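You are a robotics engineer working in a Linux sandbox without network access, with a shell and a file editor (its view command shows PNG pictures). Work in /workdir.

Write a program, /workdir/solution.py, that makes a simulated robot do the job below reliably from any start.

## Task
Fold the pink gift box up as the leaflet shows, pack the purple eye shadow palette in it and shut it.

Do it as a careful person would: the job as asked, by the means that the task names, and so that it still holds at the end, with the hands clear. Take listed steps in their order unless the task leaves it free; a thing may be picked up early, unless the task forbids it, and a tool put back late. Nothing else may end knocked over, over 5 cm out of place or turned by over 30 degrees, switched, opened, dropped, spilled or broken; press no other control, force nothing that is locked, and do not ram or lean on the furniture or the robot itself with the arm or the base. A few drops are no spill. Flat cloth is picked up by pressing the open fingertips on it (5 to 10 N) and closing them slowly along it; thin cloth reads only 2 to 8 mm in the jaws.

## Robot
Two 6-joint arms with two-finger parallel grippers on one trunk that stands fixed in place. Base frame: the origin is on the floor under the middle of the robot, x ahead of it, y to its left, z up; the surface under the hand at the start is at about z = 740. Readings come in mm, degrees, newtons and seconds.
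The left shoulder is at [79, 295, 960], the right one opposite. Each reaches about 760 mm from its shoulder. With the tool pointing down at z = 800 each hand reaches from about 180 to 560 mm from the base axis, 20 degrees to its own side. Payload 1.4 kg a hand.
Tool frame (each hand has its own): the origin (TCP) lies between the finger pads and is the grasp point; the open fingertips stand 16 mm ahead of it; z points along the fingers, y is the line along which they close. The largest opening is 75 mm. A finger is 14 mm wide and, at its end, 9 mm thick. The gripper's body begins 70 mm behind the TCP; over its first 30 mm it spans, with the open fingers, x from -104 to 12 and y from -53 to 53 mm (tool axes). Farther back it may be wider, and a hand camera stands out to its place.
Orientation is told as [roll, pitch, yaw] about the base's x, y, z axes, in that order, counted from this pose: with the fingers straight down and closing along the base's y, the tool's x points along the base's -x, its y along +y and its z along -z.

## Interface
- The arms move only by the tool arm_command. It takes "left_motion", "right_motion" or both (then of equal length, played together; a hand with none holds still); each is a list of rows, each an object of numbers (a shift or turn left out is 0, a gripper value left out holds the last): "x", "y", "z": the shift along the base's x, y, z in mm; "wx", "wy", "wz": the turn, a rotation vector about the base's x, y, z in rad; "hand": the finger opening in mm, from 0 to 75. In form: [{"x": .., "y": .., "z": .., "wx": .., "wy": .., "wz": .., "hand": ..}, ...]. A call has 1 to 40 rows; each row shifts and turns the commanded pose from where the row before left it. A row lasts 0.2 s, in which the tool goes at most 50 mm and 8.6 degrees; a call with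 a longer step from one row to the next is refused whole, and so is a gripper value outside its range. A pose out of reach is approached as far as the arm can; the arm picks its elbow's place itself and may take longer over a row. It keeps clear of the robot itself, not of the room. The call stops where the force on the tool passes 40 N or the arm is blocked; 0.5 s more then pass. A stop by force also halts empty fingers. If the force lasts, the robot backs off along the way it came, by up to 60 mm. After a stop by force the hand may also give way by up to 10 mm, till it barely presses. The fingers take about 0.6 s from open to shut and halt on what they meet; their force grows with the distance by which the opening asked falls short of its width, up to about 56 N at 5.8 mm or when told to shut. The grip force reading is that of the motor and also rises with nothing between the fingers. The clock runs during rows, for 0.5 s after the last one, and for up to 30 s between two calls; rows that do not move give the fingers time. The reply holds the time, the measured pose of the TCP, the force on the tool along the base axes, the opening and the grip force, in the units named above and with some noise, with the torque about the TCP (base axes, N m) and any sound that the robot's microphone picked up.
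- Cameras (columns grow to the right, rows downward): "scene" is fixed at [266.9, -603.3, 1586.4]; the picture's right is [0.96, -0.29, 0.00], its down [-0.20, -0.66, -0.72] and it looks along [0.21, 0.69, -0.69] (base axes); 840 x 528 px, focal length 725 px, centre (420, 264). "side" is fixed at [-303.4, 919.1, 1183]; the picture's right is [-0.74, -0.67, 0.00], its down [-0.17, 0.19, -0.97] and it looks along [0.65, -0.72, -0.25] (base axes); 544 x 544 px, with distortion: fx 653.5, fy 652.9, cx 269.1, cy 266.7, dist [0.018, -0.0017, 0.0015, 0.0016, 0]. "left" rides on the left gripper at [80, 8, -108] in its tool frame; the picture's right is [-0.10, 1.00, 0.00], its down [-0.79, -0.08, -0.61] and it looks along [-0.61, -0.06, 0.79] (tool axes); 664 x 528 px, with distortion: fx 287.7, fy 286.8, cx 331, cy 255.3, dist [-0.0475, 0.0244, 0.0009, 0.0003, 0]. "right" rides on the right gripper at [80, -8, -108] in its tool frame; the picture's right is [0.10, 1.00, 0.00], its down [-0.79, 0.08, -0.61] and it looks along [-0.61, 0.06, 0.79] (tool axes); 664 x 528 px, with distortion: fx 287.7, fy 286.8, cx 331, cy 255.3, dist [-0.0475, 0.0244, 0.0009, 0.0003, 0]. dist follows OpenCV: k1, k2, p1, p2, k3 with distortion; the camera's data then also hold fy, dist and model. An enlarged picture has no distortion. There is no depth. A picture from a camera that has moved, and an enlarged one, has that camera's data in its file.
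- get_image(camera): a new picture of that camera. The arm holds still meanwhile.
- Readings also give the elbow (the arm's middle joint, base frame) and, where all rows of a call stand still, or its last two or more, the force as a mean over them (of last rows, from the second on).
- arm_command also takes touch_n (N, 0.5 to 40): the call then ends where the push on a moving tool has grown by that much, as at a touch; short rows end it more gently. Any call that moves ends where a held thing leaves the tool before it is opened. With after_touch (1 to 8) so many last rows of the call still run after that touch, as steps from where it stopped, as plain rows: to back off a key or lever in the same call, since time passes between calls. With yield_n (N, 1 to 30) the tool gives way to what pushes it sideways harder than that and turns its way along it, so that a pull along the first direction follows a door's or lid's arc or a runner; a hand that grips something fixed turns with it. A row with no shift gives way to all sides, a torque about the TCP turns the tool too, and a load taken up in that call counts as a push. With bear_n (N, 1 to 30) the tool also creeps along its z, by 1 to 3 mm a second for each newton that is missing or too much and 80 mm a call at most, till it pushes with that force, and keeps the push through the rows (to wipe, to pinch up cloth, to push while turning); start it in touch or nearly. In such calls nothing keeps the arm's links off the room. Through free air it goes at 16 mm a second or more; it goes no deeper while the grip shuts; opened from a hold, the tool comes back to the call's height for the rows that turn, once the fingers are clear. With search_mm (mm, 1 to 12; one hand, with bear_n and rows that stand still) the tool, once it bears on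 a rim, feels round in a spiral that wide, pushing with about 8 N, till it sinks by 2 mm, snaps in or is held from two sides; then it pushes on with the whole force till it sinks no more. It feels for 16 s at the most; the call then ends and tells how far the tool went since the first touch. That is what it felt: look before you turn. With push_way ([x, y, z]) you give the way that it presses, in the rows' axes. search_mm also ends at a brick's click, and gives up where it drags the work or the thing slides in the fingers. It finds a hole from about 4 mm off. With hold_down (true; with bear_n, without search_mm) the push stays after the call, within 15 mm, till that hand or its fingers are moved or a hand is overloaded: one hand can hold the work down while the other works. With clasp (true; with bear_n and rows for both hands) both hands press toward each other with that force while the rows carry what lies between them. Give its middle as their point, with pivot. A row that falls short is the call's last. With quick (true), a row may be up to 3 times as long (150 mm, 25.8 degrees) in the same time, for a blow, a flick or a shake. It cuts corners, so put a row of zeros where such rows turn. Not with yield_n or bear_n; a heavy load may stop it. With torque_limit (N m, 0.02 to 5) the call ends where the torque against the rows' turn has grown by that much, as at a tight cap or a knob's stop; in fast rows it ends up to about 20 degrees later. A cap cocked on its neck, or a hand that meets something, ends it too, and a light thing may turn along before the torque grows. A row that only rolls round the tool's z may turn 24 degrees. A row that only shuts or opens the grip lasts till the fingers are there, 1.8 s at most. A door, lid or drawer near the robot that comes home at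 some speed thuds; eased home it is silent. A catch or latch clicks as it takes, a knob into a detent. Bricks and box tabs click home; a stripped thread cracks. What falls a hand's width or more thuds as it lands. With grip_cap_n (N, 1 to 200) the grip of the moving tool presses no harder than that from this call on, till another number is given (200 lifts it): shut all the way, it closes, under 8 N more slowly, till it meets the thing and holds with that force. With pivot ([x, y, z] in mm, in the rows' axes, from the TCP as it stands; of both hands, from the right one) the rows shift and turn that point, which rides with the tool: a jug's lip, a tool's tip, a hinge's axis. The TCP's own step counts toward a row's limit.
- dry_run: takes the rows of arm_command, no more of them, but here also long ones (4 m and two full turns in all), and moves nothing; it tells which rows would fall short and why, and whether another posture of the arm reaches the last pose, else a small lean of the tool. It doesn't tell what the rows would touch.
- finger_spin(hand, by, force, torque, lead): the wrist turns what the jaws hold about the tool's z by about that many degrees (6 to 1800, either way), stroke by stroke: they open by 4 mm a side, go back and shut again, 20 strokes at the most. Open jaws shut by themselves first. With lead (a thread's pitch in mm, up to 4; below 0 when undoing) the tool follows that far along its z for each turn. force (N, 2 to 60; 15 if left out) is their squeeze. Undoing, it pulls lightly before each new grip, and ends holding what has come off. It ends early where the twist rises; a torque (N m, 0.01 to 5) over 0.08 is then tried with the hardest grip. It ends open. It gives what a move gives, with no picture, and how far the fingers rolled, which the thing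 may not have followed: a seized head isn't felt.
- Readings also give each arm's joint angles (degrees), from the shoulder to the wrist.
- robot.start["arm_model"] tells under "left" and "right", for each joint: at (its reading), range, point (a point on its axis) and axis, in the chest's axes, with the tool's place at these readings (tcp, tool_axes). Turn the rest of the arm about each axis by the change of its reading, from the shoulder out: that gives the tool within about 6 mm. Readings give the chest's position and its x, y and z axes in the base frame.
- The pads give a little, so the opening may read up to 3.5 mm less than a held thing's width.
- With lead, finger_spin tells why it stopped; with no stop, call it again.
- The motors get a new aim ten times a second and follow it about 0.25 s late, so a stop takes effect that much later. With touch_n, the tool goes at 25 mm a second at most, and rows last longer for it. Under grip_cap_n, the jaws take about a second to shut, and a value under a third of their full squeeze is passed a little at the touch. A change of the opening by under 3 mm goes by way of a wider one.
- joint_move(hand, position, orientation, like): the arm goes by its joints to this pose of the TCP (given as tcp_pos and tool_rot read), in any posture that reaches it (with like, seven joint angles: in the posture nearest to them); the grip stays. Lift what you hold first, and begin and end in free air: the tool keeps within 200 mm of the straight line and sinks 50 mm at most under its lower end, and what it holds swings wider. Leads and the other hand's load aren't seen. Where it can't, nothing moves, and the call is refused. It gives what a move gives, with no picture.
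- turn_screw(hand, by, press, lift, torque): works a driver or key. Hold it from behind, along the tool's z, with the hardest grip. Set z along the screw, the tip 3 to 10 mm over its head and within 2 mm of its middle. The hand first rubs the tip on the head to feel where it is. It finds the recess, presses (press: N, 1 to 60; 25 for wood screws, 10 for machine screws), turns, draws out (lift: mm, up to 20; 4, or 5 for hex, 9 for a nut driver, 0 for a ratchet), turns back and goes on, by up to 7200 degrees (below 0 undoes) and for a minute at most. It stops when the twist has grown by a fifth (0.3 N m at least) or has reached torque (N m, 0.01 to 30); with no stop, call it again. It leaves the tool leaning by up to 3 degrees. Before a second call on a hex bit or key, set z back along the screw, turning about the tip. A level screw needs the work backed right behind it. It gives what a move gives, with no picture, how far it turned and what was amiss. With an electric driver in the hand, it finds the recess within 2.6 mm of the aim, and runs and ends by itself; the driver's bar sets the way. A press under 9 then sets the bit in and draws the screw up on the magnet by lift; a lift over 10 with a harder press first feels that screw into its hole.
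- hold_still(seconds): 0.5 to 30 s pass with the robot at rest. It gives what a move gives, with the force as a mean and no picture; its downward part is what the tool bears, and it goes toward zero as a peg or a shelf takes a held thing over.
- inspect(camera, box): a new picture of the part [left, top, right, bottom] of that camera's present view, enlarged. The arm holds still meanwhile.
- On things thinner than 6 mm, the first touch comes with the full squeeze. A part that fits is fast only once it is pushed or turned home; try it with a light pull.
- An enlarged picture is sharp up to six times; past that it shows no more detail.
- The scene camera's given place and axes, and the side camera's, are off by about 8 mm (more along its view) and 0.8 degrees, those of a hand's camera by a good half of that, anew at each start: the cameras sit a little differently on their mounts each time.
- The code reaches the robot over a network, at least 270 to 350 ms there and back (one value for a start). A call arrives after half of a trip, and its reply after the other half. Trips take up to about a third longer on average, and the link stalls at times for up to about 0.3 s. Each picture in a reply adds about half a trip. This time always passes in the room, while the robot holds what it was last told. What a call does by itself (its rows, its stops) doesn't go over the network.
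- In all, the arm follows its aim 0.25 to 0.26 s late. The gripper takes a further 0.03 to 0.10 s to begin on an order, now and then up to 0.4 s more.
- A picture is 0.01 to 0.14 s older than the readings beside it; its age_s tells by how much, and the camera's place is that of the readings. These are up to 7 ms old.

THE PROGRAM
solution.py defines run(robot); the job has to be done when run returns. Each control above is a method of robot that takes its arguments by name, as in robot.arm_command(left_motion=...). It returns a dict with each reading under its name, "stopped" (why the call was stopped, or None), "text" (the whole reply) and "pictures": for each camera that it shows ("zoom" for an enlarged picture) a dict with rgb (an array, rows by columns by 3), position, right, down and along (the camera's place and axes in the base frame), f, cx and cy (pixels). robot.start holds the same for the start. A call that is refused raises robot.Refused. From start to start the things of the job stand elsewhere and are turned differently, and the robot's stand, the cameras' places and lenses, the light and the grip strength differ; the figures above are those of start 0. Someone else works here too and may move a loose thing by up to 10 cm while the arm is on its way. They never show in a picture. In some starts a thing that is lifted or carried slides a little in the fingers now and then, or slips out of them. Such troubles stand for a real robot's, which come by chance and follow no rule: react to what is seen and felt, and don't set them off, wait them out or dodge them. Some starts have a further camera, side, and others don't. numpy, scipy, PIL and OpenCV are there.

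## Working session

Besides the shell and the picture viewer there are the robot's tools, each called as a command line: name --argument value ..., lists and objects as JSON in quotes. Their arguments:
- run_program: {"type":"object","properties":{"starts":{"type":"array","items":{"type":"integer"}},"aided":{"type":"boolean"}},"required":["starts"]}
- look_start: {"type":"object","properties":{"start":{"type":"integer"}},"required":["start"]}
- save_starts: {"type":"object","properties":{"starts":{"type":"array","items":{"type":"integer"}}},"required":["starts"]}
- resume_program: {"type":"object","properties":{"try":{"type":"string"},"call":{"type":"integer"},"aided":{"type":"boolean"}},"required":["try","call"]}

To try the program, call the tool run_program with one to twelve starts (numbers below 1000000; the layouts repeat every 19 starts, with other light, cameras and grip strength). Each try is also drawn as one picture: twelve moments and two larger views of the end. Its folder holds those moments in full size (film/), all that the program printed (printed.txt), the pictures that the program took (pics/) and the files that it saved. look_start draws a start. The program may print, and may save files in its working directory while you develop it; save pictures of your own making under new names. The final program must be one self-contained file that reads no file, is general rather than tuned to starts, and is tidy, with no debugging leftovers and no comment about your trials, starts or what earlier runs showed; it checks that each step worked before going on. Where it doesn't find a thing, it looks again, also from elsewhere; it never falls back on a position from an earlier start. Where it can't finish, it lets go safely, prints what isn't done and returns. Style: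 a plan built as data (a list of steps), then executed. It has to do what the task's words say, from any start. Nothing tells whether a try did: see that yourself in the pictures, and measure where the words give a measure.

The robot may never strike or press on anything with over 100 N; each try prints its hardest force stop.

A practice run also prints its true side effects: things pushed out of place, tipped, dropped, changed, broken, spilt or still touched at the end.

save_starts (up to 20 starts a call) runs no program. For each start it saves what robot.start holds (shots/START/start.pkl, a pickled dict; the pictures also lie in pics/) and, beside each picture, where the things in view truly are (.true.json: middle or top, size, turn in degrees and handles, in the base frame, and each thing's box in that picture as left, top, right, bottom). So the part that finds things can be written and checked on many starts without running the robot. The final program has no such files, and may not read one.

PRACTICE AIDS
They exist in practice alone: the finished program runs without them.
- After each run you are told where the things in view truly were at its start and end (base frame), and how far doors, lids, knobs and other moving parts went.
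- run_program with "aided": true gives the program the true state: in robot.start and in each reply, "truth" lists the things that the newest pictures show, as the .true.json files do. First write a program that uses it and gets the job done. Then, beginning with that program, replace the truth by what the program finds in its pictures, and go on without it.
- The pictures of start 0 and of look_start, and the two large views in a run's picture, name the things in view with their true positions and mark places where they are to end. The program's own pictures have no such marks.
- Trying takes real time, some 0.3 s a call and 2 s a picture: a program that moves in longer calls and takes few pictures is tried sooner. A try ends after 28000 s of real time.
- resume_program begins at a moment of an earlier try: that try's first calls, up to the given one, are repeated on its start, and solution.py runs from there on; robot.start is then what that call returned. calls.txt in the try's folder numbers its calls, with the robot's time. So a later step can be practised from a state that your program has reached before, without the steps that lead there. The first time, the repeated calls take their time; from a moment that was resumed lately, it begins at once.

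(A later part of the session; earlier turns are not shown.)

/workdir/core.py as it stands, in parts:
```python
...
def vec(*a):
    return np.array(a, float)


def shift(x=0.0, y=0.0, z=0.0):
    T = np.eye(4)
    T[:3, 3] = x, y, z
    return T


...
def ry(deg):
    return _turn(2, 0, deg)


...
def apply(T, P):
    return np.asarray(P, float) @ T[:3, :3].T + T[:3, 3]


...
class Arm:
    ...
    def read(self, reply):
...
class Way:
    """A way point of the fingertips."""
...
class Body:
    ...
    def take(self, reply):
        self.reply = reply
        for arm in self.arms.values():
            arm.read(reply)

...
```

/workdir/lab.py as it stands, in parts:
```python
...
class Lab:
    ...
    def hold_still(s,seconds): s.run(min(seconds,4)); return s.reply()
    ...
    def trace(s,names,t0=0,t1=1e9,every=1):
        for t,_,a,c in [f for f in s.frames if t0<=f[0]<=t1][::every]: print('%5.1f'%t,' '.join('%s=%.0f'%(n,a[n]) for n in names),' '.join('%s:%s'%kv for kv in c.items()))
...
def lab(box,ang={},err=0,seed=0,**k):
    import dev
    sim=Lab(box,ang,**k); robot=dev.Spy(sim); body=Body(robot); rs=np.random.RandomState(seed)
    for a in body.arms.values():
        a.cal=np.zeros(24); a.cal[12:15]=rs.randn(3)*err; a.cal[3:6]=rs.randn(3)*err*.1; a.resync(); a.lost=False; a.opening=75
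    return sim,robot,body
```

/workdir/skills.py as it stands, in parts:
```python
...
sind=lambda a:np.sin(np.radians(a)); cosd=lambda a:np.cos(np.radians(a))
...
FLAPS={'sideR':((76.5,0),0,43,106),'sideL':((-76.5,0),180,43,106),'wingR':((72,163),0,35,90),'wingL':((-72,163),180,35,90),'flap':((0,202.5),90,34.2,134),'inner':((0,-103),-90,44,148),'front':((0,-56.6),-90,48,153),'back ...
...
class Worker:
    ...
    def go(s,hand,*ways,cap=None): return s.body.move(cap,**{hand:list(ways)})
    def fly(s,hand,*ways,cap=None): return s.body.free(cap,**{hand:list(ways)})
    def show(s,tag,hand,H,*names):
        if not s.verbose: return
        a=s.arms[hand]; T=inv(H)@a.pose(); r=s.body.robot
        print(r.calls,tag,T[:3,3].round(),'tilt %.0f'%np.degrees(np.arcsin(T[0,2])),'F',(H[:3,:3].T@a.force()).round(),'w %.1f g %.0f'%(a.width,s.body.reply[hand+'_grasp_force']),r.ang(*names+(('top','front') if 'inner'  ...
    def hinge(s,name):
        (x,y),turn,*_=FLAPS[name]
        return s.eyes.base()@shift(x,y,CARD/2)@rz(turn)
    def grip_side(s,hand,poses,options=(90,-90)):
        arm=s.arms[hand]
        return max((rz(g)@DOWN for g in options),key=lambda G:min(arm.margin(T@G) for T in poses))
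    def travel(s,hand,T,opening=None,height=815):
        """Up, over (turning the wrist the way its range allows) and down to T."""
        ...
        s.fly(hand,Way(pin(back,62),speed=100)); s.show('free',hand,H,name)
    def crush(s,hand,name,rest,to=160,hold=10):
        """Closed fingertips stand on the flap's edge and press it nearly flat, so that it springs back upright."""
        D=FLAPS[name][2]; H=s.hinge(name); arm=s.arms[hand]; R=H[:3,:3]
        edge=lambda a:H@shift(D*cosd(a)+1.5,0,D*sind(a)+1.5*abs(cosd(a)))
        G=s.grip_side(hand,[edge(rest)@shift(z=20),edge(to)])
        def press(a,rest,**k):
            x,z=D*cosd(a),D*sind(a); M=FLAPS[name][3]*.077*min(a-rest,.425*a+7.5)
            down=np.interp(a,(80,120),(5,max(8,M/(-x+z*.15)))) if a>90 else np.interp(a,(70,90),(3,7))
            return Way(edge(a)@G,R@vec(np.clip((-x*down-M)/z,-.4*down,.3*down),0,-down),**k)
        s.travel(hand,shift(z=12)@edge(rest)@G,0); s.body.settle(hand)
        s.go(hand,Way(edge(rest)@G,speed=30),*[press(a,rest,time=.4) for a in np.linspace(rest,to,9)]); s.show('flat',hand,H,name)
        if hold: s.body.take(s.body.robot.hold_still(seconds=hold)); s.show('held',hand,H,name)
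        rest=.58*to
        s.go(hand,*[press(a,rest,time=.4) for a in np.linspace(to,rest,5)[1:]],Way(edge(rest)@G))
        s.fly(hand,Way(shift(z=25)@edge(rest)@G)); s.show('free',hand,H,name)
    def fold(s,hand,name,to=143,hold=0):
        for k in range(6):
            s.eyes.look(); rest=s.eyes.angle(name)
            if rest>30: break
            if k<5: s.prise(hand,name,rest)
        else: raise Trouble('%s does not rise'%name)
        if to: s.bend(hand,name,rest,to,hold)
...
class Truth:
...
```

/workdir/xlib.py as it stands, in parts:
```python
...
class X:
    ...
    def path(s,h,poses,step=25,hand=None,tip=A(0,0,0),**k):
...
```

```bash
cd /workdir; cat dev.py see.py vis.py; cat solution.py; cat lab.py
```

```text
from see import *
from skills import *
np.set_printoptions(suppress=True,precision=1,linewidth=170)
SHORT={'pink gift box':'box','purple eye shadow palette':'pal','left side':'sideL','right side':'sideR','left front ear':'fearL','right front ear':'fearR','left back ear':'bearL','right back ear':'bearR','front wall':'front','wall top':'top','inner wall':'inner','back wall':'back','lid':'lid','lid flap':'flap','left lid wing':'wingL','right lid wing':'wingR'}
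class Spy:
    """wraps the robot and keeps the newest truth"""
    def __init__(s,robot): s._r=robot; s.start=robot.start; s.Refused=robot.Refused; s.T={}; s.clock=0; s.calls=0; s.states={}; s.log={}; s.things=None; s.note(robot.start)
    def note(s,r):
        s.clock=r.get('clock',s.clock)
        for t in r.get('truth',[]):
            n=SHORT.get(t['name']) or SHORT.get(t['name'].replace('pink gift box ',''))
            if n: s.T[n]=dict(t,at=s.clock)
    def __getattr__(s,n):
        def f(**k):
            s.snap(); r=getattr(s._r,n)(**k); s.note(r); s.calls+=1; s.log[s.calls]=(n,{a:b for a,b in r.items() if a not in('pictures','truth')}); return r
        return f
    def snap(s):
        if s.things:
            body,eyes=s.things
            s.states[s.calls]=pickle.dumps(({h:body.arms[h].__dict__ for h in HANDS},{k:v for k,v in eyes.__dict__.items() if k not in('body','robot')},s.T))
    def box(s): b=s.T['box']; return vec(*b['centre'][:2],b['yaw'])
    def ang(s,*ns): return ' '.join('%s=%s%s'%(n,s.T[n]['now'] if n in s.T else None,'' if n in s.T and s.T[n]['at']==s.clock else '?') for n in ns)
PARK={'left':shift(270,330,930)@DOWN,'right':shift(270,-330,930)@DOWN}
def quick_cal(body,eyes,n=8):
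    rs=np.random.RandomState(1); c=apply(flat(eyes.box),[0,30,0])
    body.move(**{h:[Way(PARK[h],speed=180)] for h in HANDS})
    for h in HANDS:
        arm=body.arms[h]; P=[]
        while len(P)<n:
            T=shift(*np.clip(c[:2]+rs.uniform(-70,70,2),[280,-100],[450,250]),rs.uniform(780,850))@rx(rs.uniform(-30,30))@ry(rs.uniform(-25,10))@rz(rs.uniform(-110,110))@DOWN
            cam=(T@arm.mount)[:3,3]
            if arm.margin(T)>10 and cam[2]>840 and cam[0]>230: P.append(T)
        P.sort(key=lambda T:arm.solve(T)[5])
        for T in P:
            body.move(**{h:[Way(T,speed=180,opening=75)]}); eyes.survey(h)
        body.move(**{h:[Way(PARK[h],speed=180)]})
    print('cal',eyes.calibrate().max().round(1),len(eyes.shots),eyes.box)
def save(name,body,eyes,extra=None):
    pickle.dump(({h:body.arms[h].__dict__ for h in HANDS},{k:v for k,v in eyes.__dict__.items() if k not in('body','robot')},extra),open(name+'.pkl','wb'))
    print('SAVED',name,'after call',body.robot.calls)
def load(path,body,eyes):
    a,e,extra=pickle.load(open(path,'rb'))
    for h in HANDS: body.arms[h].__dict__.update(a[h])
    for arm in body.arms.values(): arm.push=np.r_[arm.push,0,0,0][:6]; arm.lost=False
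    eyes.__dict__.update(e); return extra

sind=lambda a:np.sin(np.radians(a)); cosd=lambda a:np.cos(np.radians(a))
def session(f):
    def run(robot):
        robot=Spy(robot); body=Body(robot); eyes=Eyes(body)
        if robot.start['clock']>0:
            name,call=open('/workdir/resume.txt').read().split(); robot.calls=int(call)
            if name.startswith('008'): load('/workdir/runs/008_start7/cal.pkl',body,eyes)
            else:
                robot.states={k:v for k,v in pickle.load(open('/workdir/runs/%s/states.pkl'%name,'rb')).items() if k<=robot.calls}
                a,e,T=pickle.loads(robot.states[robot.calls]); eyes.__dict__.update(e); robot.T={**T,**robot.T}
                for h in HANDS:
                    arm=body.arms[h]; q=arm.q.copy(); arm.__dict__.update(a[h])
                    if np.abs(q-arm.q).max()>.5: print('replay differs',h,q-arm.q); arm.read(robot.start); arm.resync()
        robot.things=body,eyes
        try: f(robot,body,eyes)
        except Trouble as e: print('TROUBLE',e)
        finally: robot.snap(); pickle.dump(robot.states,open('states.pkl','wb')); pickle.dump(robot.log,open('log.pkl','wb'))
    return run
from core import *
import vis
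from vis import View, frames, fit, draw


def flat(p):
    return shift(p[0], p[1], TABLE) @ rz(p[2])


class Eyes:
    def __init__(self, body):
        self.body, self.robot = body, body.robot
        self.shots = []
        self.box = None

    def view(self, camera):
        return View(self.robot.get_image(camera=camera)["pictures"][camera])

    def survey(self, hand, loose=1.0):
        """Measure the hand camera's pose over the flat blank and keep it for the calibration."""
        arm, v, F = self.body.arms[hand], self.view(hand), frames({})
        guess = inv(flat(self.box)) @ arm.pose() @ arm.camera()
        model = lambda x: (F, [((guess @ twist(x))[:3, :3], (guess @ twist(x))[:3, 3])])
        x, info = fit([v], model, np.zeros(6), vec(15, 15, 15, 4, 4, 4), (40, 30, 15, 8, 4, 3) if loose else (15, 8, 4, 3))
        good = info["n"] > 60 and info["rms"] < 0.7
        if good:
            W = np.linalg.inv(np.linalg.cholesky(info["cov"] + np.diag(vec(.5, .5, .5, .15, .15, .15) ** 2)))
            self.shots.append((hand, arm.q.copy(), arm.levers(arm.q)[1], guess @ twist(x), W))
        return good, x, info

    def calibrate(self):
        from scipy.optimize import least_squares
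        arms, box0 = self.body.arms, self.box.copy()
        def split(x):
            return {h: CAL_MEAN + CAL_SPREAD * x[24 * i:24 * i + 24] for i, h in enumerate(HANDS)}, box0 + x[48:] * vec(20, 20, 5)
        def misses(x):
            cal, box = split(x)
            B = inv(flat(box))
            return [W @ untwist(inv(seen) @ B @ arms[h].true_pose(q, w, cal[h]) @ arms[h].camera(cal[h])) for h, q, w, seen, W in self.shots]
        x0 = np.r_[np.concatenate([(arms[h].cal - CAL_MEAN) / CAL_SPREAD for h in HANDS]), 0, 0, 0]
        r = least_squares(lambda x: np.concatenate(misses(x) + [x]), x0, max_nfev=6)
        cal, self.box = split(r.x)
        for h in HANDS:
            arm = arms[h]
            q = arm.plan(arm.goal, arm.push)[0]
            arm.cal = cal[h]
            arm.goal = arm.true_pose(q, arm.levers(q)[1])
        return np.array([np.linalg.norm(m) for m in misses(r.x)])
import numpy as np, cv2
from scipy.optimize import least_squares
from xlib import *
ZB,ZT=0.7,2.3
def rv(w):
    return cv2.Rodrigues(np.asarray(w,float))[0]
def sym(*pts): return list(pts)+[(-x,y) for x,y in pts[::-1]]
def _panels():
    P={'base':(None,(0,0),(1,0),sym((76.5,-56.6),(76.5,56.6))),
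       'front':('base',(0,-56.6),(-1,0),sym((77.8,-99.7),(77.8,-60.5),(76.5,-56.6))),
       'top':('front',(0,-99.7),(-1,0),sym((74,-106.3),(74,-99.7))),
       'inner':('top',(0,-106.3),(-1,0),sym((70.7,-146.9),(74,-106.3))),
       'back':('base',(0,56.6),(1,0),sym((76.5,56.6),(76.5,99.4))),
       'lid':('back',(0,99.4),(1,0),sym((72.3,99.4),(72.3,202.5))),
       'flap':('lid',(0,202.5),(1,0),sym((67,202.5),(55.2,236.7)))}
    for s,n in((1,'R'),(-1,'L')):
        m=lambda pts:[(s*x,y) for x,y in pts][::s]
        P['side'+n]=('base',(s*76.5,0),(0,-s),m([(76.5,-53.2),(119.5,-53.2),(119.5,53.2),(76.5,53.2)]))
        P['fear'+n]=('side'+n,(0,-53.2),(-1,0),m([(79.7,-108.8),(107.7,-108.8),(118,-89),(118,-53.2),(79.7,-53.2)]))
        P['bear'+n]=('side'+n,(0,53.2),(1,0),m([(79.7,53.2),(118,53.2),(118,83),(107.3,103.2),(79.7,103.2)]))
        P['wing'+n]=('lid',(s*72,0),(0,-s),m([(72,105.5),(78,106.5),(86.3,112.3),(97,125),(107,143.7),(107,181.8),(72,195)]))
        P['tab'+n]=('inner',(0,0),(1,0),m([(26,-149.9),(58,-149.9),(59.5,-146.9),(24.5,-146.9)]))
    return P
PANELS=_panels(); NAMES=list(PANELS)
SLOTS=[[(s*24,-52),(s*60.3,-52),(s*60.3,-47.8),(s*24,-47.8)][::s] for s in(1,-1)]
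def frames(ang):
    """4x4 pose of each panel in the box's frame"""
    F={}
    for n,(par,pt,ax,_) in PANELS.items():
        T=np.eye(4); a=ang.get(n,0.)
        if a:
            R=rv(np.radians(a)*A(ax[0],ax[1],0)); o=A(pt[0],pt[1],1.5); T[:3,:3]=R; T[:3,3]=o-R@o
        F[n]=T if par is None else F[par]@T
    return np.array([F[n] for n in NAMES])
def _planes(poly):
    p=np.array(poly,float); d=np.roll(p,-1,0)-p; n=np.c_[d[:,1],-d[:,0]]/np.linalg.norm(d,axis=1)[:,None]
    return np.vstack([np.c_[n,0*n[:,0]],[0,0,1],[0,0,-1]]),np.r_[(n*p).sum(1),ZT,-ZB]
PLANES=[_planes(PANELS[n][3]) for n in NAMES]
def cast(F,o,d):
    """first panel hit by rays o+t*d (box frame): distance, panel, face"""
    best=np.full(len(d),np.inf); who=np.full(len(d),-1); face=who.copy()
    for i,(N,c) in enumerate(PLANES):
        R,t=F[i,:3,:3],F[i,:3,3]; ol=(o-t)@R; den=d@(R@N.T); num=c-N@ol
        den=np.where(np.abs(den)<1e-9,1e-9,den); tt=num/den
        ent=np.where(den<0,tt,-np.inf); tin=ent.max(1); tout=np.where(den>0,tt,np.inf).min(1)
        hit=(tin<tout)&(tin>0)&(tin<best)
        if i==0:
            q=ol+(d@R)*np.where(hit,tin,0)[:,None]; q2=ol+(d@R)*np.where(hit,tout,0)[:,None]
            ins=lambda q:(np.abs(np.abs(q[:,0])-42.15)<18.15)&(np.abs(q[:,1]+49.9)<2.1)
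            hit&=~(ins(q)&ins(q2))
        best[hit]=tin[hit]; who[hit]=i; face[hit]=ent.argmax(1)[hit]
    return best,who,face
def _samples(step=5):
    out=[]
    for i,n in enumerate(NAMES):
        for poly in [PANELS[n][3]]+(SLOTS if i==0 else []):
            p=np.array(poly,float)
            for a,b in zip(p,np.roll(p,-1,0)):
                L=np.linalg.norm(b-a); k=max(1,int(round(L/step)))
                for u in (np.arange(k)+.5)/k:
                    for z in(ZB,ZT): out.append((i,*(a+u*(b-a)),z,*((b-a)/L),0))
    out=np.array(out); return out[:,0].astype(int),out[:,1:4],out[:,4:]
SP,SX,SD=_samples()
class View:
    def __init__(s,pic):
        s.f=A(pic['f'],pic.get('fy',pic['f'])); s.c=A(pic['cx'],pic['cy']); im=pic['rgb']
        if 'dist' in pic:
            K=np.array([[s.f[0],0,s.c[0]],[0,s.f[1],s.c[1]],[0,0,1]]); im=cv2.undistort(im,K,np.array(pic['dist'],float))
        s.rgb=im; s.R=np.array([pic['right'],pic['down'],pic['along']],float).T; s.p=A(*pic['position'])
        u,_,vt=np.linalg.svd(s.R); s.R=u@vt
        b=cv2.GaussianBlur(im.astype(np.float32),(0,0),0.7); L=np.log(b+6); s.L=L
        s.g=L[...,0]+L[...,2]-2*L[...,1]; s.rb=L[...,0]-L[...,2]; s.v=b.max(2)
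        S=np.clip((s.g-0.14)/0.2,-1,1); dark=np.clip((s.v-45)/25,0,1)
        s.S=np.where(S>0,S*np.clip((s.rb-0.02)/0.08,0,1)*np.maximum(dark,np.clip((s.g-0.25)/0.1,0,1)),S*np.clip((s.v-60)/25,0,1)).astype(np.float32)
    def proj(s,Pc): return s.c+s.f*Pc[...,:2]/Pc[...,2:]
    def rays(s,uv):
        d=np.c_[(uv-s.c)/s.f,np.ones(len(uv))]; return d/np.linalg.norm(d,axis=1)[:,None]
def samp(M,uv): return cv2.remap(M,uv[...,0].astype(np.float32),uv[...,1].astype(np.float32),cv2.INTER_LINEAR,borderValue=0)
def to_cam(F,R,p,idx,X): return (np.einsum('nij,nj->ni',F[idx,:3,:3],X)+F[idx,:3,3]-p)@R
def outline(v,F,R,p):
    """sample points on the outline of the box as seen by a camera at (R,p) in the box frame"""
    Pc=to_cam(F,R,p,SP,SX); k=np.where(Pc[:,2]>15)[0]; uv=v.proj(Pc[k]); h,w=v.S.shape
    ok=(uv[:,0]>4)&(uv[:,1]>4)&(uv[:,0]<w-5)&(uv[:,1]<h-5); k,uv=k[ok],uv[ok]
    t=v.proj(to_cam(F,R,p,SP[k],SX[k]+SD[k]*0.1))-uv; t/=np.linalg.norm(t,axis=1)[:,None]+1e-9; n=np.c_[t[:,1],-t[:,0]]
    hit=lambda e:cast(F,p,v.rays(uv+e*n)@R.T)[1]>=0
    a,b=hit(0.15),hit(-0.15); n[a]*=-1; ok=(a!=b)&~hit(3)&hit(-3)
    return k[ok],uv[ok],n[ok]
def match(v,uv,n,reach):
    e=np.arange(-reach-3,reach+3.1,0.5); prof=samp(v.S,uv[:,None]+e[None,:,None]*n[:,None])
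    cs=np.c_[np.zeros(len(uv)),np.cumsum(prof,1)]; j=np.arange(6,len(e)-6)
    ins=(cs[:,j]-cs[:,j-6])/6; out=(cs[:,j+7]-cs[:,j+1])/6
    sc=np.where((ins>0.35)&(out<-0.35),ins-out-0.3*np.abs(e[j])/reach,-9); b=sc.argmax(1); ok=sc.max(1)>0
    r=np.arange(len(uv)); w=prof[r[:,None],j[b][:,None]+np.arange(-5,6)]; hi=w[:,:3].max(1,keepdims=True); lo=w[:,-3:].min(1,keepdims=True)
    off=e[j[b]]-2.75+0.5*np.clip((w-lo)/(hi-lo+1e-6),0,1).sum(1)
    return ok,off
def fit(views,model,x0,sig,reaches=(30,15,8,4,3),mean=None):
    """model(x) -> (panel frames, [(R,p) of each view in the box frame])"""
    x=np.array(x0,float); mean=x.copy() if mean is None else mean; sig=np.array(sig,float)
    for reach in reaches:
        F,cams=model(x); C=[]; tot=0
        for v,(R,p) in zip(views,cams):
            k,uv,n=outline(v,F,R,p); tot+=len(k)
            if len(k): ok,off=match(v,uv,n,reach); C.append((k[ok],n[ok],((uv*n).sum(1)+off)[ok]))
            else: C.append((k,n,np.zeros(0)))
        def res(x):
            F,cams=model(x)
            return np.concatenate([(v.proj(to_cam(F,R,p,SP[k],SX[k]))*n).sum(1)-t for v,(R,p),(k,n,t) in zip(views,cams,C)])
        for it in range(4):
            r=res(x); J=np.array([(res(x+np.eye(len(x))[i]*sig[i]*1e-3)-r)*1e3 for i in range(len(x))]).T
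            c=max(0.8,reach/(2+2*it)); w=1/(1+(r/c)**2)/max(1.5,c)**2
            H=J.T@(J*w[:,None])+np.eye(len(x)); x=x-sig*np.linalg.solve(H,J.T@(w*r)+(x-mean)/sig)
    r=res(x)
    return x,dict(n=len(r),tot=tot,rms=float(np.sqrt(np.mean(np.minimum(r*r,4)))) if len(r) else 9,sd=sig*np.sqrt(np.diag(np.linalg.inv(H))),cov=np.linalg.inv(H)*np.outer(sig,sig),C=C,r=r)
def draw(v,F,R,p,scale=1):
    im=cv2.resize(np.ascontiguousarray(v.rgb[...,::-1]),None,fx=scale,fy=scale,interpolation=cv2.INTER_CUBIC)
    Pc=to_cam(F,R,p,SP,SX); k=Pc[:,2]>15; Pc=Pc[k]; d=np.linalg.norm(Pc,axis=1); t,_,_=cast(F,p,(Pc/d[:,None])@R.T)
    for u in v.proj(Pc[t>d-1.0]):
        if np.abs(u).max()<3000: cv2.circle(im,tuple(np.round((u+.5)*scale-.5).astype(int)),1,(0,255,0),-1)
    return im
import sys; sys.path.insert(0,'/workdir')
from dev import *
@session
def run(robot,body,eyes):
  tr=Truth(robot,eyes.off,-3.5); w=Worker(body,tr)
  park=lambda h:w.travel(h,PARK[h],height=900); see=lambda:robot.get_image(camera='scene'); A=lambda:[max(0,robot.T[n]['now']) for n in('back','lid','flap')]
  for h in HANDS: w.fly(h,Way(shift(z=10)@body.arms[h].goal))
  park('left'); see(); w.verbose=0
  for _ in range(1):
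    if not w.latched(): w.reroll('right',0); see()
  w.verbose=1; w.crest('right'); park('right'); see()
  w.repose(vec(385,60,-8)); park('left'); park('right')
  for n in('wingL','wingR'):
    w.fold('left',n,to=135); see(); w.crush('left',n,tr.angle(n),to=153,hold=8); park('left')
  w.fold('left','flap',to=115,hold=5); park('left'); see(); print('FLAP',robot.calls)
  w.raise_lid('left',tr.angle('flap')); see()
  if A()[0]>18 and A()[1]<8:
    w.stand_back('left',*A()[:2]); park('left'); park('right'); see(); print('STOOD',robot.calls)
    w.close('left',*A(),step=True)
  park('right'); park('left'); see(); print(robot.calls,robot.box(),robot.ang('back','lid','flap','wingL','wingR','bearL','bearR','sideL','sideR','top'))
"""my own small physics stand-in for the robot (development only)"""
import numpy as np, mujoco, cv2
from scipy.spatial.transform import Rotation as Rot
from core import *
import vis
LONG={'sideL':'left side','sideR':'right side','fearL':'left front ear','fearR':'right front ear','bearL':'left back ear','bearR':'right back ear','front':'front wall','top':'wall top','inner':'inner wall','back':'back wall','lid':'lid','flap':'lid flap','wingL':'left lid wing','wingR':'right lid wing'}
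CREASE={'side':106,'fear':38,'bear':38,'front':153,'top':178,'inner':148,'back':153,'lid':145,'flap':134,'wing':90}
S=lambda *a:' '.join('%.6f'%(x/1000) for x in np.ravel(a))
def build(mu,mut,mup):
    assets=[]
    def mesh(n,pts): assets.append('<mesh name="%s" vertex="%s"/>'%(n,S(pts))); return n
    def panel(n,org):
        par,pt,ax,poly=vis.PANELS[n]; p=np.array(poly,float)
        if n=='base': p=p*[.985,.98]
        if n[:4]=='side': p=p*[1,.99]
        o=vec(pt[0],pt[1],0)*(np.abs(np.array([ax[1],ax[0],0])))
        a=cv2.contourArea(p.astype(np.float32))
        pts=[(x-o[0],y-o[1],z) for x,y in p for z in(-1.5,1.5)]
        if n[1:4]=='ear': pts=[(x,y,z*.15 if abs(x)<80 else z) for x,y,z in pts]+[(x*1.12,y,z) for x,y,z in pts if abs(x)<80]
        g='<geom name="%s" type="mesh" mesh="%s" mass="%f" class="card"/>'%(n,mesh(n,pts),a*0.55e-6)
        kids=''.join(panel(k,o) for k in vis.PANELS if vis.PANELS[k][0]==n and k[:3]!='tab')
        j='<freejoint name="box"/>' if par is None else '<joint name="%s" axis="%d %d 0" range="-60 180" stiffness="1" frictionloss="%f" damping="%f" armature="2e-5"/>'%(n,*ax,1e-4*min(153,CREASE[n.rstrip('LR')]),3e-5*CREASE[n.rstrip('LR')])
        return '<body name="%s" pos="%s">%s%s%s</body>'%(n,S(o-org),j,g,kids)
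    def arm(h):
        s=-1 if h=='left' else 1; fl=np.radians([.2,.6,.55,.6,.3,.25])*[80,80,80,10,10,10]*.6
        J=lambda i,ax,ref=0:'<joint name="%s%d" axis="%s" ref="%f" frictionloss="%f" damping="%f" armature="%f" solimpfriction=".999 .9999 .001" solreffriction=".004 1"/>'%(h,i,ax,ref,fl[i],[5,5,5,1.,1.,.6][i],[.03,.03,.03,.002,.002,.002][i])
        I=lambda m,z:'<inertial pos="0 0 %f" mass="%f" diaginertia=".002 .002 .001"/>'%(z,m)
        def finger(k,n):
            gs=''.join(f'<geom name="{h}{n}{i}" type="box" size="{S((x1-x0)/2,t/2,(z1-z0)/2)}" pos="{S((x0+x1)/2,k*t/2,-(z0+z1)/2)}" class="hand"/>' for i,(z0,z1,x0,x1,t) in enumerate(((0,9.3,-7,7,8),(9.3,28,-31,7,8.5),(28,47,-50,8,13),(47,66,-72,10,15),(66,86,-104,12,15.5))))
            return f'<body name="{h}{n}" gravcomp="1"><joint name="{h}{n}" type="slide" axis="0 {k} 0" range="-.003 .0378" damping="150" armature=".2"/><inertial pos="0 0 -.04" mass=".07" diaginertia="1e-4 1e-4 1e-4"/>{gs}</body>'
        hand=f'''<body name="{h}hand" pos="{S(44,0,182.3)}" gravcomp="1">{I(.4,-.11)}<geom name="{h}body" type="box" size="{S(58,50,15)}" pos="{S(-46,0,-101)}" class="hand"/><geom name="{h}motor" type="cylinder" size="{S(34,45)}" pos="{S(-44,0,-160)}" class="hand"/><geom name="{h}cam" type="box" size="{S(22,22,20)}" pos="{S(88,-8*s,-138)}" class="hand"/>{finger(1,'A')}{finger(-1,'B')}</body>'''
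        b=lambda pos,j,i,inner,g='':'<body pos="%s" gravcomp="1">%s%s%s%s</body>'%(S(*pos),j,i,g,inner)
        cap=lambda L,r,n:f'<geom name="{h}{n}" type="capsule" fromto="0 0 0 0 0 {L/1000}" size="{r/1000}" class="hand"/>'
        return b((60,-300*s,960),J(0,'0 0 1'),I(.3,0),b((20,0,0),J(1,'0 1 0'),I(1.2,.13),b((0,0,264),J(2,'0 1 0',13.76),I(1,.12),b((0,0,252.2),J(3,'0 1 0',-13.76),I(.45,.04),b((0,0,74),J(4,'1 0 0'),I(.4,0),b((0,0,0),J(5,'0 0 1'),I(.1,.02),hand)),cap(74,35,'wrist')),cap(252,32,'fore'))))
    box=panel('base',vec(0,0,0)); arms=arm('left').replace('class="hand"','class="handL"')+arm('right').replace('class="hand"','class="handR"')
    act=''.join(f'<position joint="{h}{i}" kp="{k}"/>' for h in HANDS for i,k in enumerate([80,80,80,10,10,10]))+''.join(f'<position joint="{h}A" kp="{2*2*9700}" forcerange="-112 112"/>' for h in HANDS)
    eq=''.join(f'<joint joint1="{h}A" joint2="{h}B" solref=".003 1" solimp=".99 .999 .001"/>' for h in HANDS)
    eq+=''.join(f'<joint name="latch{n}" joint1="{n}" polycoef="1.5708 0 0 0 0" active="false" solref=".01 1" solimp=".99 .999 .001"/>' for n in('front','top','inner'))
    return f'''<mujoco><option timestep=".001" cone="elliptic" impratio="10" integrator="implicitfast"/><default><geom solref=".003 1" solimp=".98 .999 .0005"/>
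<default class="card"><geom friction="{mup}" contype="1" conaffinity="7"/></default><default class="handL"><geom friction="{mu}" contype="2" conaffinity="5" mass="0"/></default><default class="handR"><geom friction="{mu}" contype="4" conaffinity="3" mass="0"/></default></default>
<asset>{''.join(assets)}</asset><worldbody><geom name="table" type="plane" size="2 2 .1" pos="0 0 .74" priority="1" friction="{mut}" conaffinity="7"/>{box}<body name="pal" pos="0.4 -0.6 .749"><freejoint name="pal"/><geom name="pal" type="box" size=".048 .027 .009" mass=".08" class="card"/></body>{arms}</worldbody><equality>{eq}</equality><actuator>{act}</actuator></mujoco>'''
class Lab:
    class Refused(Exception): pass
    def __init__(s,box,ang={},k=0.003,My=.002,mu=.7,mut=.45,mup=.65,q0=None):
        s.m=m=mujoco.MjModel.from_xml_string(build(mu,mut,mup)); s.d=d=mujoco.MjData(m); s.names=list(LONG)
        s.ix=np.array([m.joint(n).qposadr[0] for n in s.names]); s.rest=np.array([float(ang.get(n,0)) for n in s.names]); s.peak=np.where(s.rest>18,s.rest/.59,np.where(s.rest>1,s.rest+13,0)); s.jid=[m.joint(n).id for n in s.names]; s.My=np.array([My*CREASE[n.rstrip('LR')] for n in s.names])
        for n in s.names: m.jnt_stiffness[m.joint(n).id]=k*CREASE[n.rstrip('LR')]; d.joint(n).qpos=np.radians(ang.get(n,0))
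        s.place('box',box,741.5)
        s.arm={}; s.cmd={}; s.asked={h:75. for h in HANDS}; s.set=dict(s.asked); s.cap={h:200 for h in HANDS}; s.log=[]; s.latched=False; s.frames=[]; s.worst={}
        for i,h in enumerate(HANDS):
            a=Arm.__new__(Arm); a.root=shift(60,300 if h=='left' else -300,960); s.arm[h]=a
            s.cmd[h]=shift(280,330 if h=='left' else -330,930)@DOWN@inv(TIP); q=np.radians(a.solve(s.cmd[h]@TIP))
            for j in range(6): d.joint(h+str(j)).qpos=q[j]
            d.ctrl[6*i:6*i+6]=q; d.joint(h+'A').qpos=d.joint(h+'B').qpos=d.ctrl[12+i]=.0375
        s.run(.2); d.time=0; s.start=s.reply()
    def place(s,n,p,z): s.d.joint(n).qpos=np.r_[p[0]/1000,p[1]/1000,z/1000,np.cos(np.radians(p[2])/2),0,0,np.sin(np.radians(p[2])/2)]
    def width(s,h): return 1000*float(s.d.joint(h+'A').qpos[0]+s.d.joint(h+'B').qpos[0])
    def q(s,h): return np.degrees([s.d.joint(h+str(j)).qpos[0] for j in range(6)])
    def angles(s): return dict(zip(s.names,np.degrees(s.d.qpos[s.ix])))
    def run(s,t,aims=None):
        d=s.d; n=int(round(t/.01)); c0=d.ctrl[:12].copy()
        for k in range(n):
            if aims is not None: d.ctrl[:12]=c0+(aims-c0)*(k+1)/n
            for i,h in enumerate(HANDS):
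                w=s.width(h); tgt=s.asked[h] if s.asked[h]>0 else -4.; v=1.25 if s.cap[h]>60 or tgt>s.set[h] else .22
                s.set[h]=max(s.set[h]+np.clip(tgt-s.set[h],-v,v),w-min(s.cap[h]*.65,56)/9.7); d.ctrl[12+i]=s.set[h]/2000
            a=np.degrees(d.qpos[s.ix]); s.peak=P=np.maximum(s.peak,a); over=np.maximum(P-14,0)
            fast=np.maximum(14,.42*P+8*np.minimum(1,over/25)); slow=np.maximum(13,.41*P)
            s.rest=np.maximum(s.rest,a-fast); s.rest+=np.clip(np.where(a-s.rest>9,P-slow-s.rest,0),0,None)*.01/3*(over>0); s.rest=np.minimum(s.rest,a+fast)
            s.m.qpos_spring[s.ix]=np.radians(s.rest); s.m.jnt_stiffness[s.jid]=s.My*(.76+.24*np.exp(-over/12))/np.radians(fast)
            if not s.latched and a[6]>80 and abs(a[7]+a[8]-180)<6 and abs(a[7]-90)<12:
                s.latched=True; d.eq_active[2:5]=1; s.log.append('click')
            mujoco.mj_step(s.m,d,10)
    def contacts(s,least=.5):
        out={}; f=np.zeros(6)
        for i,c in enumerate(s.d.contact):
            mujoco.mj_contactForce(s.m,s.d,i,f); k=tuple(sorted((s.m.geom(c.geom1).name,s.m.geom(c.geom2).name))); out[k]=out.get(k,0)+f[0]
        return {'-'.join(k).replace('left','l').replace('right','r'):round(v,1) for k,v in out.items() if v>least and not('table' in k and ('base' in k or 'pal' in k))}
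    def pose(s,n):
        b=s.d.body(n); T=shift(*(b.xpos*1000)); T[:3,:3]=b.xmat.reshape(3,3); return T
    def reply(s):
        r=dict(stopped=None,text='\n'.join(s.log),clock=round(s.d.time,1),pictures={}); s.log=[]
        for i,h in enumerate(HANDS):
            q=s.q(h); g=-1 if h=='left' else 1; T=s.arm[h].chain(q)[6]@inv(TIP)
            r[h+'_joint angles']=[g*q[0],q[1],0,q[2],q[3],g*q[4]+90,g*q[5]]; r[h+'_tcp_pos']=list(T[:3,3])
            r[h+'_tool_rot']=list(Rot.from_matrix((T@inv(DOWN))[:3,:3]).as_euler('xyz',degrees=True)); r[h+'_grip_width']=max(0,s.width(h)); r[h+'_grasp_force']=max(0,-s.d.actuator_force[12+i]/2)
        yaw=lambda T:np.degrees(np.arctan2(T[1,0],T[0,0])); B=s.pose('base'); P=s.pose('pal')
        r['truth']=[dict(name='pink gift box',centre=B[:3,3],yaw=yaw(B),tilt=np.degrees(np.arccos(min(1,B[2,2])))),dict(name='purple eye shadow palette',centre=P[:3,3],yaw=yaw(P))]+[dict(name='pink gift box '+LONG[n],now=round(a,1)) for n,a in s.angles().items()]
        return r
    def arm_command(s,left_motion=None,right_motion=None,grip_cap_n=None,**k):
        mo={'left':left_motion,'right':right_motion}
        for h in HANDS:
            if mo[h] and grip_cap_n: s.cap[h]=grip_cap_n
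        for j in range(len(left_motion or right_motion)):
            aims=s.d.ctrl[:12].copy()
            for i,h in enumerate(HANDS):
                if not mo[h]: continue
                row=mo[h][j]; v=vec(*(row.get(c,0) for c in('x','y','z','wx','wy','wz')))
                if np.linalg.norm(v[:3])>50 or np.linalg.norm(v[3:])>np.radians(8.6): raise s.Refused('row too long %s'%row)
                T=twist(np.r_[0,0,0,np.degrees(v[3:])])@s.cmd[h]; T[:3,3]=s.cmd[h][:3,3]+v[:3]; s.cmd[h]=T
                aims[6*i:6*i+6]=np.radians(s.arm[h].solve(T@TIP)); s.asked[h]=row.get('hand',s.asked[h])
            s.run(.2,aims); s.watch()
        s.run(.4); s.watch(); return s.reply()
    def watch(s):
        for h in HANDS:
            lag=np.linalg.norm((s.arm[h].chain(s.q(h))[6]@inv(TIP))[:3,3]-s.cmd[h][:3,3])
            if lag>108 and not any('lag' in l for l in s.log): s.log.append('%s lag %.0f'%(h,lag))
        for k,v in s.contacts(.05).items():
            if any(w in k for w in('body','motor','cam','wrist','fore')) and k not in s.worst: s.worst[k]=v; s.log.append('HIT %s %s'%(k,v))
        s.frames.append((s.d.time,s.d.qpos.copy(),s.angles(),s.contacts()))
    def hold_still(s,seconds): s.run(min(seconds,4)); return s.reply()
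    def get_image(s,camera): return s.reply()
    def trace(s,names,t0=0,t1=1e9,every=1):
        for t,_,a,c in [f for f in s.frames if t0<=f[0]<=t1][::every]: print('%5.1f'%t,' '.join('%s=%.0f'%(n,a[n]) for n in names),' '.join('%s:%s'%kv for kv in c.items()))
    def picture(s,times,view,half=(110,70),scale=2,cols=4,out='/tmp/m.png',low=12,skip=()):
        """view: frame whose x is right and z up; parallel rays along its +y"""
        d=mujoco.MjData(s.m); ims=[]
        for t in times:
            f=min(s.frames,key=lambda f:abs(f[0]-t)); d.qpos[:]=f[1]; mujoco.mj_kinematics(s.m,d); polys=[]
            for g in range(s.m.ngeom):
                n=s.m.geom(g).name; ty=s.m.geom_type[g]; sz=s.m.geom_size[g]
                if ty==0 or any(k in n for k in skip): continue
                if ty==7: i=s.m.geom_dataid[g]; P=s.m.mesh_vert[s.m.mesh_vertadr[i]:][:s.m.mesh_vertnum[i]]
                elif ty==6: P=np.array([(x,y,z) for x in(-1,1) for y in(-1,1) for z in(-1,1)])*sz
                else: P=np.array([(sz[0]*np.cos(a),sz[0]*np.sin(a),z*sz[1]) for a in np.arange(8)*np.pi/4 for z in(-1,1)])
                P=apply(inv(view),(P@d.geom_xmat[g].reshape(3,3).T+d.geom_xpos[g])*1000); polys.append((n,P))
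            im=np.full((2*half[1]*scale,2*half[0]*scale,3),255,np.uint8)
            px=lambda P:np.round(np.c_[P[:,0]+half[0],2*half[1]-low-P[:,2]]*scale).astype(np.int32)
            for n,P in sorted(polys,key=lambda p:-p[1][:,1].mean()):
                col=(200,0,0) if n[:4]=='left' else (0,130,0) if n[:5]=='right' else (0,0,230) if n[-1] not in 'LR' else (200,120,230)
                cv2.polylines(im,[cv2.convexHull(px(P))],True,col,1,cv2.LINE_AA)
            cv2.putText(im,'%.1f'%f[0],(3,14),0,.45,(0,0,0),1); im[:,-1]=0; im[-1]=0; ims.append(im)
        while len(ims)%cols: ims.append(ims[0]*0+255)
        cv2.imwrite(out,np.vstack([np.hstack(ims[i:i+cols]) for i in range(0,len(ims),cols)]))
def lab(box,ang={},err=0,seed=0,**k):
    import dev
    sim=Lab(box,ang,**k); robot=dev.Spy(sim); body=Body(robot); rs=np.random.RandomState(seed)
    for a in body.arms.values():
        a.cal=np.zeros(24); a.cal[12:15]=rs.randn(3)*err; a.cal[3:6]=rs.randn(3)*err*.1; a.resync(); a.lost=False; a.opening=75
    return sim,robot,body
```

```bash
cd /workdir; cat /tmp/u1.py; cat /tmp/u2.py; python3 - <<'E'
s=open('skills.py').read()
a=s.index("    def crush(s"); b=s.index("    def fold(s")
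new='''    def crease(s,hand,name,rest,to=160,hold=8,a=-50,P=20,tilt=20):
        """One fingertip stands on the card while the other draws the half-raised flap over toward it."""
        D=FLAPS[name][2]; H=s.hinge(name); arm=s.arms[hand]; R=H[:3,:3]; way=lambda a:vec(cosd(a),sind(a))
        G=s.grip_side(hand,[H@shift(a+30,0,1.5)@ry(-t) for t in(0,tilt)])
        span=lambda t,w,z=1.5:H@shift(a,0,z)@ry(-t)@shift(8+w/2)@G
        def draw(phi,clear=0,**k):
            t=np.interp(phi,(55,90),(8,tilt)); u=way(t); foot=-1.5*way(phi+90)-vec(a,1.5)
            r=min(D,-(foot@way(t+90))/(way(phi)@way(t+90))); w=max((foot+x*way(phi))@u for x in(r,D))-8+clear
            share=np.interp(phi,(90,160),(0,.25))
            return Way(span(t,w),R@vec(-1,0,-P),opening=min(75,round(w)),at=apply(H,[a+2+share*(w+6),0,1.5]),**k)
        start=draw(rest,14).T; w0=draw(rest,14).opening
        s.travel(hand,shift(z=35)@start,w0)
        s.go(hand,Way(start,speed=50),draw(rest,14),cap=200)
        ok=s.go(hand,*[draw(phi,time=.6) for phi in np.linspace(rest,to,7)]); s.show('over',hand,H,name)
        if hold: s.body.take(s.body.robot.hold_still(seconds=hold)); s.show('held',hand,H,name)
        rest=.58*to
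        s.go(hand,*[draw(phi,time=.4) for phi in np.linspace(to,rest,4)[1:]],draw(rest,12,time=.4))
        T=draw(rest,12).T; s.go(hand,Way(T,speed=100)); s.fly(hand,Way(T@shift(z=-45),speed=100)); s.show('free',hand,H,name)
'''
s=s[:a]+new+s[b:]
s=s.replace("if rest>30: break","if rest>least: break").replace("def fold(s,hand,name,to=143,hold=0):","def fold(s,hand,name,to=143,hold=0,least=30):")
open('skills.py','w').write(s)
E
cat > /tmp/u3.py <<'E'
import sys; sys.path.insert(0,'/workdir')
from lab import *; from dev import *
A=dict(sideL=88,sideR=88,fearL=88,fearR=88,bearL=77,bearR=77,front=89,top=89,inner=89,wingL=58,wingR=58,flap=50)
for err,seed in((0,0),(2,1),(2,2)):
  sim,robot,body=lab((380,60,-9),A,err=err,seed=seed); w=Worker(body,Truth(robot))
  for n,to in(('wingL',160),('wingR',160),('flap',115)):
    w.crease('left',n,58 if n!='flap' else 50,to=to)
E
python3 /tmp/u3.py
```

```text
import sys; sys.path.insert(0,'/workdir')
from lab import *; from dev import *; from skills import *
ST={'sideR':90,'sideL':90,'fearL':90,'fearR':90,'bearL':76,'bearR':76,'top':90,'inner':90,'front':90}
sim,robot,body=lab((369,94,-13),ST,err=0); tr=Truth(robot); w=Worker(body,tr); park=lambda h:w.travel(h,PARK[h])
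w.repose(vec(340,90,15)); park('left'); park('right')
for n in('wingL','wingR'):
    w.fold('left',n,to=135); w.crush('left',n,tr.angle(n),to=160,hold=8)
w.fold('left','flap',to=115,hold=5)
w.raise_lid('left',tr.angle('flap'))
print(sim.d.time)
import sys; sys.path.insert(0,'/workdir')
from lab import *; from dev import *; from skills import *
ST={'sideR':90,'sideL':90,'fearL':90,'fearR':90,'bearL':89,'bearR':89,'top':90,'inner':90,'front':90,'wingL':95,'wingR':95,'flap':66}
k=eval(sys.argv[1]); ST.update(k.pop('st',{}))
sim,robot,body=lab(k.pop('box',(340,90,15)),ST,err=k.pop('err',0),seed=k.pop('seed',0)); w=Worker(body,Truth(robot)); w.verbose=k.pop('v',1); H=w.hinge('back'); A=lambda:[max(0,robot.T[n]['now']) for n in('back','lid','flap')]
t0=0
try:
  if not ST.get('back'): w.raise_lid('left',A()[2])
  if A()[0]<45: w.stand_back('left',*A()[:2]); w.travel('left',PARK['left'],height=930); t0=sim.d.time
  sim.place('pal',robot.box(),752); w.close('left',*A(),**k)
except Trouble as e: print('TROUBLE',e)
print('END',A())
t=[f[0] for f in sim.frames if f[0]>t0 and any('lid' in k and('A' in k or 'B' in k) for k in f[3])]
if t: sim.picture(t[::len(t)//15+1]+[sim.d.time],H@shift(-40),half=(130,85),scale=1,low=8,skip=('motor','cam','wrist','fore'))
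pickle.dump(sim.frames,open('/tmp/frames.pkl','wb'))
3 over [-28.   1.   8.] tilt 21 F [ -1.  -0. -20.] w 19.1 g 1 wingL=153.2 [380.  60.  -9.]
4 held [-28.   1.   8.] tilt 21 F [ -1.  -0. -20.] w 19.0 g 0 wingL=153.1 [380.  60.  -9.]
7 free [-29.   1.  58.] tilt 20 F [-0. -0.  1.] w 62.0 g 0 wingL=88.9 [380.  60.  -9.]
10 over [-32.   0.   7.] tilt 20 F [ -1.  -0. -18.] w 19.0 g 0 wingR=158.2 [380.  60.  -9.]
11 held [-32.   0.   7.] tilt 20 F [ -1.  -0. -18.] w 18.9 g 0 wingR=158.2 [380.  60.  -9.]
14 free [-27.  -0.  59.] tilt 20 F [-1. -0.  1.] w 62.0 g 0 wingR=91.9 [380.  60.  -9.]
17 over [-13.  -0.  12.] tilt 23 F [ -2.   0. -17.] w 38.0 g 0 flap=69.5 [378.  46.  -9.]
18 held [-14.  -0.  12.] tilt 22 F [ -2.   0. -17.] w 37.8 g 0 flap=69.7 [379.  45.  -9.]
21 free [-16.  -1.  56.] tilt 12 F [-0.  0.  1.] w 74.0 g 0 flap=49.9 [378.  43.  -9.]
3 over [-26.   1.   7.] tilt 21 F [ -1.  -0. -19.] w 19.2 g 2 wingL=143.1 [380.  60.  -9.]
4 held [-26.   1.   7.] tilt 22 F [ -1.  -0. -20.] w 19.1 g 1 wingL=141.4 [380.  60.  -9.]
7 free [-29.   1.  57.] tilt 20 F [-0. -0.  1.] w 62.0 g 0 wingL=83.1 [380.  60.  -9.]
10 over [-33.   0.   6.] tilt 20 F [ -2.  -1. -17.] w 18.9 g 0 wingR=161.7 [380.  60.  -9.]
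11 held [-33.  -0.   6.] tilt 20 F [ -2.  -0. -17.] w 18.9 g 0 wingR=161.9 [380.  60.  -9.]
14 free [-27.  -0.  59.] tilt 20 F [-1. -0.  1.] w 62.0 g 0 wingR=94.0 [380.  60.  -9.]
17 over [-12.  -1.  10.] tilt 23 F [ -2.   0. -16.] w 38.2 g 2 flap=56.5 [377.  43.  -9.]
18 held [-13.  -0.  10.] tilt 23 F [ -2.   0. -16.] w 37.9 g 0 flap=57.0 [377.  43.  -9.]
21 free [-16.  -1.  56.] tilt 12 F [-0.  0.  1.] w 74.0 g 0 flap=49.9 [377.  40.  -9.]
3 over [-25.   2.   4.] tilt 22 F [ -1.  -0. -18.] w 19.1 g 1 wingL=149.9 [380.  60.  -9.]
4 held [-25.   2.   4.] tilt 22 F [ -1.  -0. -18.] w 19.0 g 0 wingL=149.3 [381.  60.  -9.]
7 free [-29.   1.  58.] tilt 20 F [-0. -0.  1.] w 62.0 g 0 wingL=87.0 [381.  59. -10.]
10 over [-34.   0.   3.] tilt 20 F [ -2.  -1. -16.] w 19.0 g 0 wingR=156.9 [380.  59.  -9.]
11 held [-35.   0.   3.] tilt 20 F [ -2.  -1. -16.] w 19.0 g 0 wingR=157.2 [380.  59.  -9.]
14 free [-27.  -0.  59.] tilt 20 F [-1. -0.  1.] w 62.0 g 0 wingR=91.2 [379.  59.  -9.]
17 over [-13.   0.   8.] tilt 22 F [ -3.   0. -16.] w 38.0 g 0 flap=66.5 [377.  43.  -9.]
18 held [-13.   1.   8.] tilt 22 F [ -3.   0. -15.] w 37.9 g 0 flap=67.0 [377.  43.  -9.]
21 free [-16.  -1.  56.] tilt 12 F [-0.  0.  1.] w 74.0 g 0 flap=49.9 [377.  41.  -9.]
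```

```bash
cd /workdir; sed -i 's/t=np.interp(phi,(55,90),(8,tilt)); u=way(t)/t=np.interp(phi,(rest,rest+35),(3,tilt)) if low is None else low; u=way(t)/; s/def draw(phi,clear=0,\*\*k):/def draw(phi,clear=0,low=None,**k):/' skills.py
python3 - <<'E'
s=open('/workdir/skills.py').read()
s=s.replace('''        rest=.58*to
        s.go(hand,*[draw(phi,time=.4) for phi in np.linspace(to,rest,4)[1:]],draw(rest,12,time=.4))
        T=draw(rest,12).T;''','''        back=.58*to
        s.go(hand,*[draw(phi,time=.4) for phi in np.linspace(to,back,4)[1:]],draw(back,12,time=.4))
        T=draw(back,12).T;''')
s=s.replace("if low is None else low;",";").replace("clear=0,low=None,","clear=0,").replace("(3,tilt)) ;","(3,tilt));")
open('/workdir/skills.py','w').write(s)
E
python3 /tmp/u3.py | grep -v held
```

```text
3 over [-29.   1.   8.] tilt 21 F [ -1.  -0. -20.] w 19.1 g 1 wingL=153.3 [381.  59.  -9.]
7 free [-29.   1.  57.] tilt 20 F [-0. -0.  1.] w 62.0 g 0 wingL=89.0 [381.  59.  -9.]
10 over [-32.   0.   7.] tilt 20 F [ -1.  -0. -18.] w 19.0 g 0 wingR=157.8 [380.  59.  -9.]
14 free [-27.  -0.  59.] tilt 20 F [-1. -0.  1.] w 62.0 g 0 wingR=91.7 [380.  59.  -9.]
17 over [-16.  -0.  11.] tilt 22 F [ -2.  -0. -17.] w 38.0 g 0 flap=84.0 [379.  50.  -9.]
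21 free [-15.  -1.  55.] tilt 11 F [-0.  0.  1.] w 73.0 g 0 flap=49.9 [379.  48.  -9.]
3 over [-28.   1.   6.] tilt 21 F [ -1.  -0. -19.] w 19.2 g 2 wingL=144.1 [380.  59.  -9.]
7 free [-29.   1.  57.] tilt 20 F [-0. -0.  1.] w 62.0 g 0 wingL=83.7 [381.  59.  -9.]
10 over [-33.   0.   6.] tilt 20 F [ -2.  -0. -17.] w 18.9 g 0 wingR=162.0 [381.  59.  -9.]
14 free [-27.  -0.  59.] tilt 20 F [-1. -0.  1.] w 62.0 g 0 wingR=94.2 [380.  59.  -9.]
17 over [-13.  -0.  10.] tilt 23 F [ -2.   0. -16.] w 38.0 g 0 flap=59.7 [378.  43.  -9.]
21 free [-15.  -1.  55.] tilt 11 F [-0.  0.  1.] w 73.0 g 0 flap=49.9 [378.  41.  -9.]
3 over [-25.   1.   4.] tilt 22 F [ -1.  -0. -18.] w 19.1 g 1 wingL=150.3 [380.  60.  -9.]
7 free [-29.   1.  57.] tilt 20 F [-0. -0.  1.] w 62.0 g 0 wingL=87.2 [381.  59. -10.]
10 over [-34.   0.   3.] tilt 20 F [ -2.  -1. -16.] w 19.0 g 0 wingR=157.9 [381.  59.  -9.]
14 free [-27.  -0.  59.] tilt 20 F [-1. -0.  1.] w 62.0 g 0 wingR=91.8 [380.  59.  -9.]
17 over [-16.   1.   8.] tilt 22 F [ -2.   0. -16.] w 38.0 g 0 flap=78.8 [378.  47.  -9.]
21 free [-15.  -1.  55.] tilt 11 F [-0.  0.  1.] w 73.0 g 0 flap=49.9 [378.  45.  -9.]
```

```bash
cd /workdir; cat > /tmp/u3.py <<'E'
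import sys; sys.path.insert(0,'/workdir')
from lab import *; from dev import *
A=dict(sideL=88,sideR=88,fearL=88,fearR=88,bearL=77,bearR=77,front=89,top=89,inner=89,wingL=92,wingR=92,flap=50)
sim,robot,body=lab((380,60,-9),A); w=Worker(body,Truth(robot))
w.crease('left','flap',50,to=115)
t=[f[0] for f in sim.frames if any('flap' in k for k in f[3])]
sim.trace(['flap','wingL','wingR','lid'],t[0]-1,t[0]+5,2)
E
python3 /tmp/u3.py
```

```text
3 over [-18.  -0.  11.] tilt 21 F [ -1.  -0. -17.] w 38.1 g 1 flap=88.1 [379.  51.  -9.]
4 held [-18.   0.  11.] tilt 21 F [ -1.  -0. -17.] w 38.0 g 0 flap=87.3 [379.  50.  -9.]
7 free [-15.  -1.  55.] tilt 11 F [-0.  0.  1.] w 73.0 g 0 flap=51.6 [379.  50.  -9.]
  5.6 flap=50 wingL=92 wingR=92 lid=0 back-table:7.7 lid-table:14.8 lB0-lid:22.3
  6.0 flap=50 wingL=92 wingR=92 lid=0 back-table:7.7 lid-table:14.9 lB0-lid:22.4
  6.4 flap=59 wingL=92 wingR=92 lid=0 back-table:7.9 lid-table:12.8 lB0-lid:21.3 flap-lA1:1.5
  6.8 flap=61 wingL=92 wingR=92 lid=0 back-table:7.8 lid-table:12.5 lB0-lid:21.1 flap-lA1:2.0
  7.2 flap=69 wingL=92 wingR=92 lid=0 back-table:7.9 lid-table:12.5 lB0-lid:21.4 flap-lA1:2.4
  7.6 flap=75 wingL=92 wingR=92 lid=0 back-table:7.9 lid-table:12.5 lB0-lid:21.2 flap-lA1:2.8
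  8.0 flap=78 wingL=92 wingR=92 lid=0 back-table:7.4 lid-table:12.7 lB0-lid:21.2 flap-lA1:3.2
  8.4 flap=80 wingL=92 wingR=92 lid=0 back-table:5.6 lid-table:10.5 lB0-lid:15.5 flap-lA1:3.7
  8.8 flap=82 wingL=92 wingR=92 lid=0 back-table:6.1 lid-table:14.1 lB0-lid:18.1 flap-lA1:5.1
  9.2 flap=86 wingL=92 wingR=92 lid=0 back-table:5.5 lid-table:14.1 lB0-lid:17.8 flap-lA1:5.5
  9.8 flap=88 wingL=92 wingR=92 lid=0 back-table:5.7 lid-table:14.2 lB0-lid:17.7 flap-lA1:5.5
```

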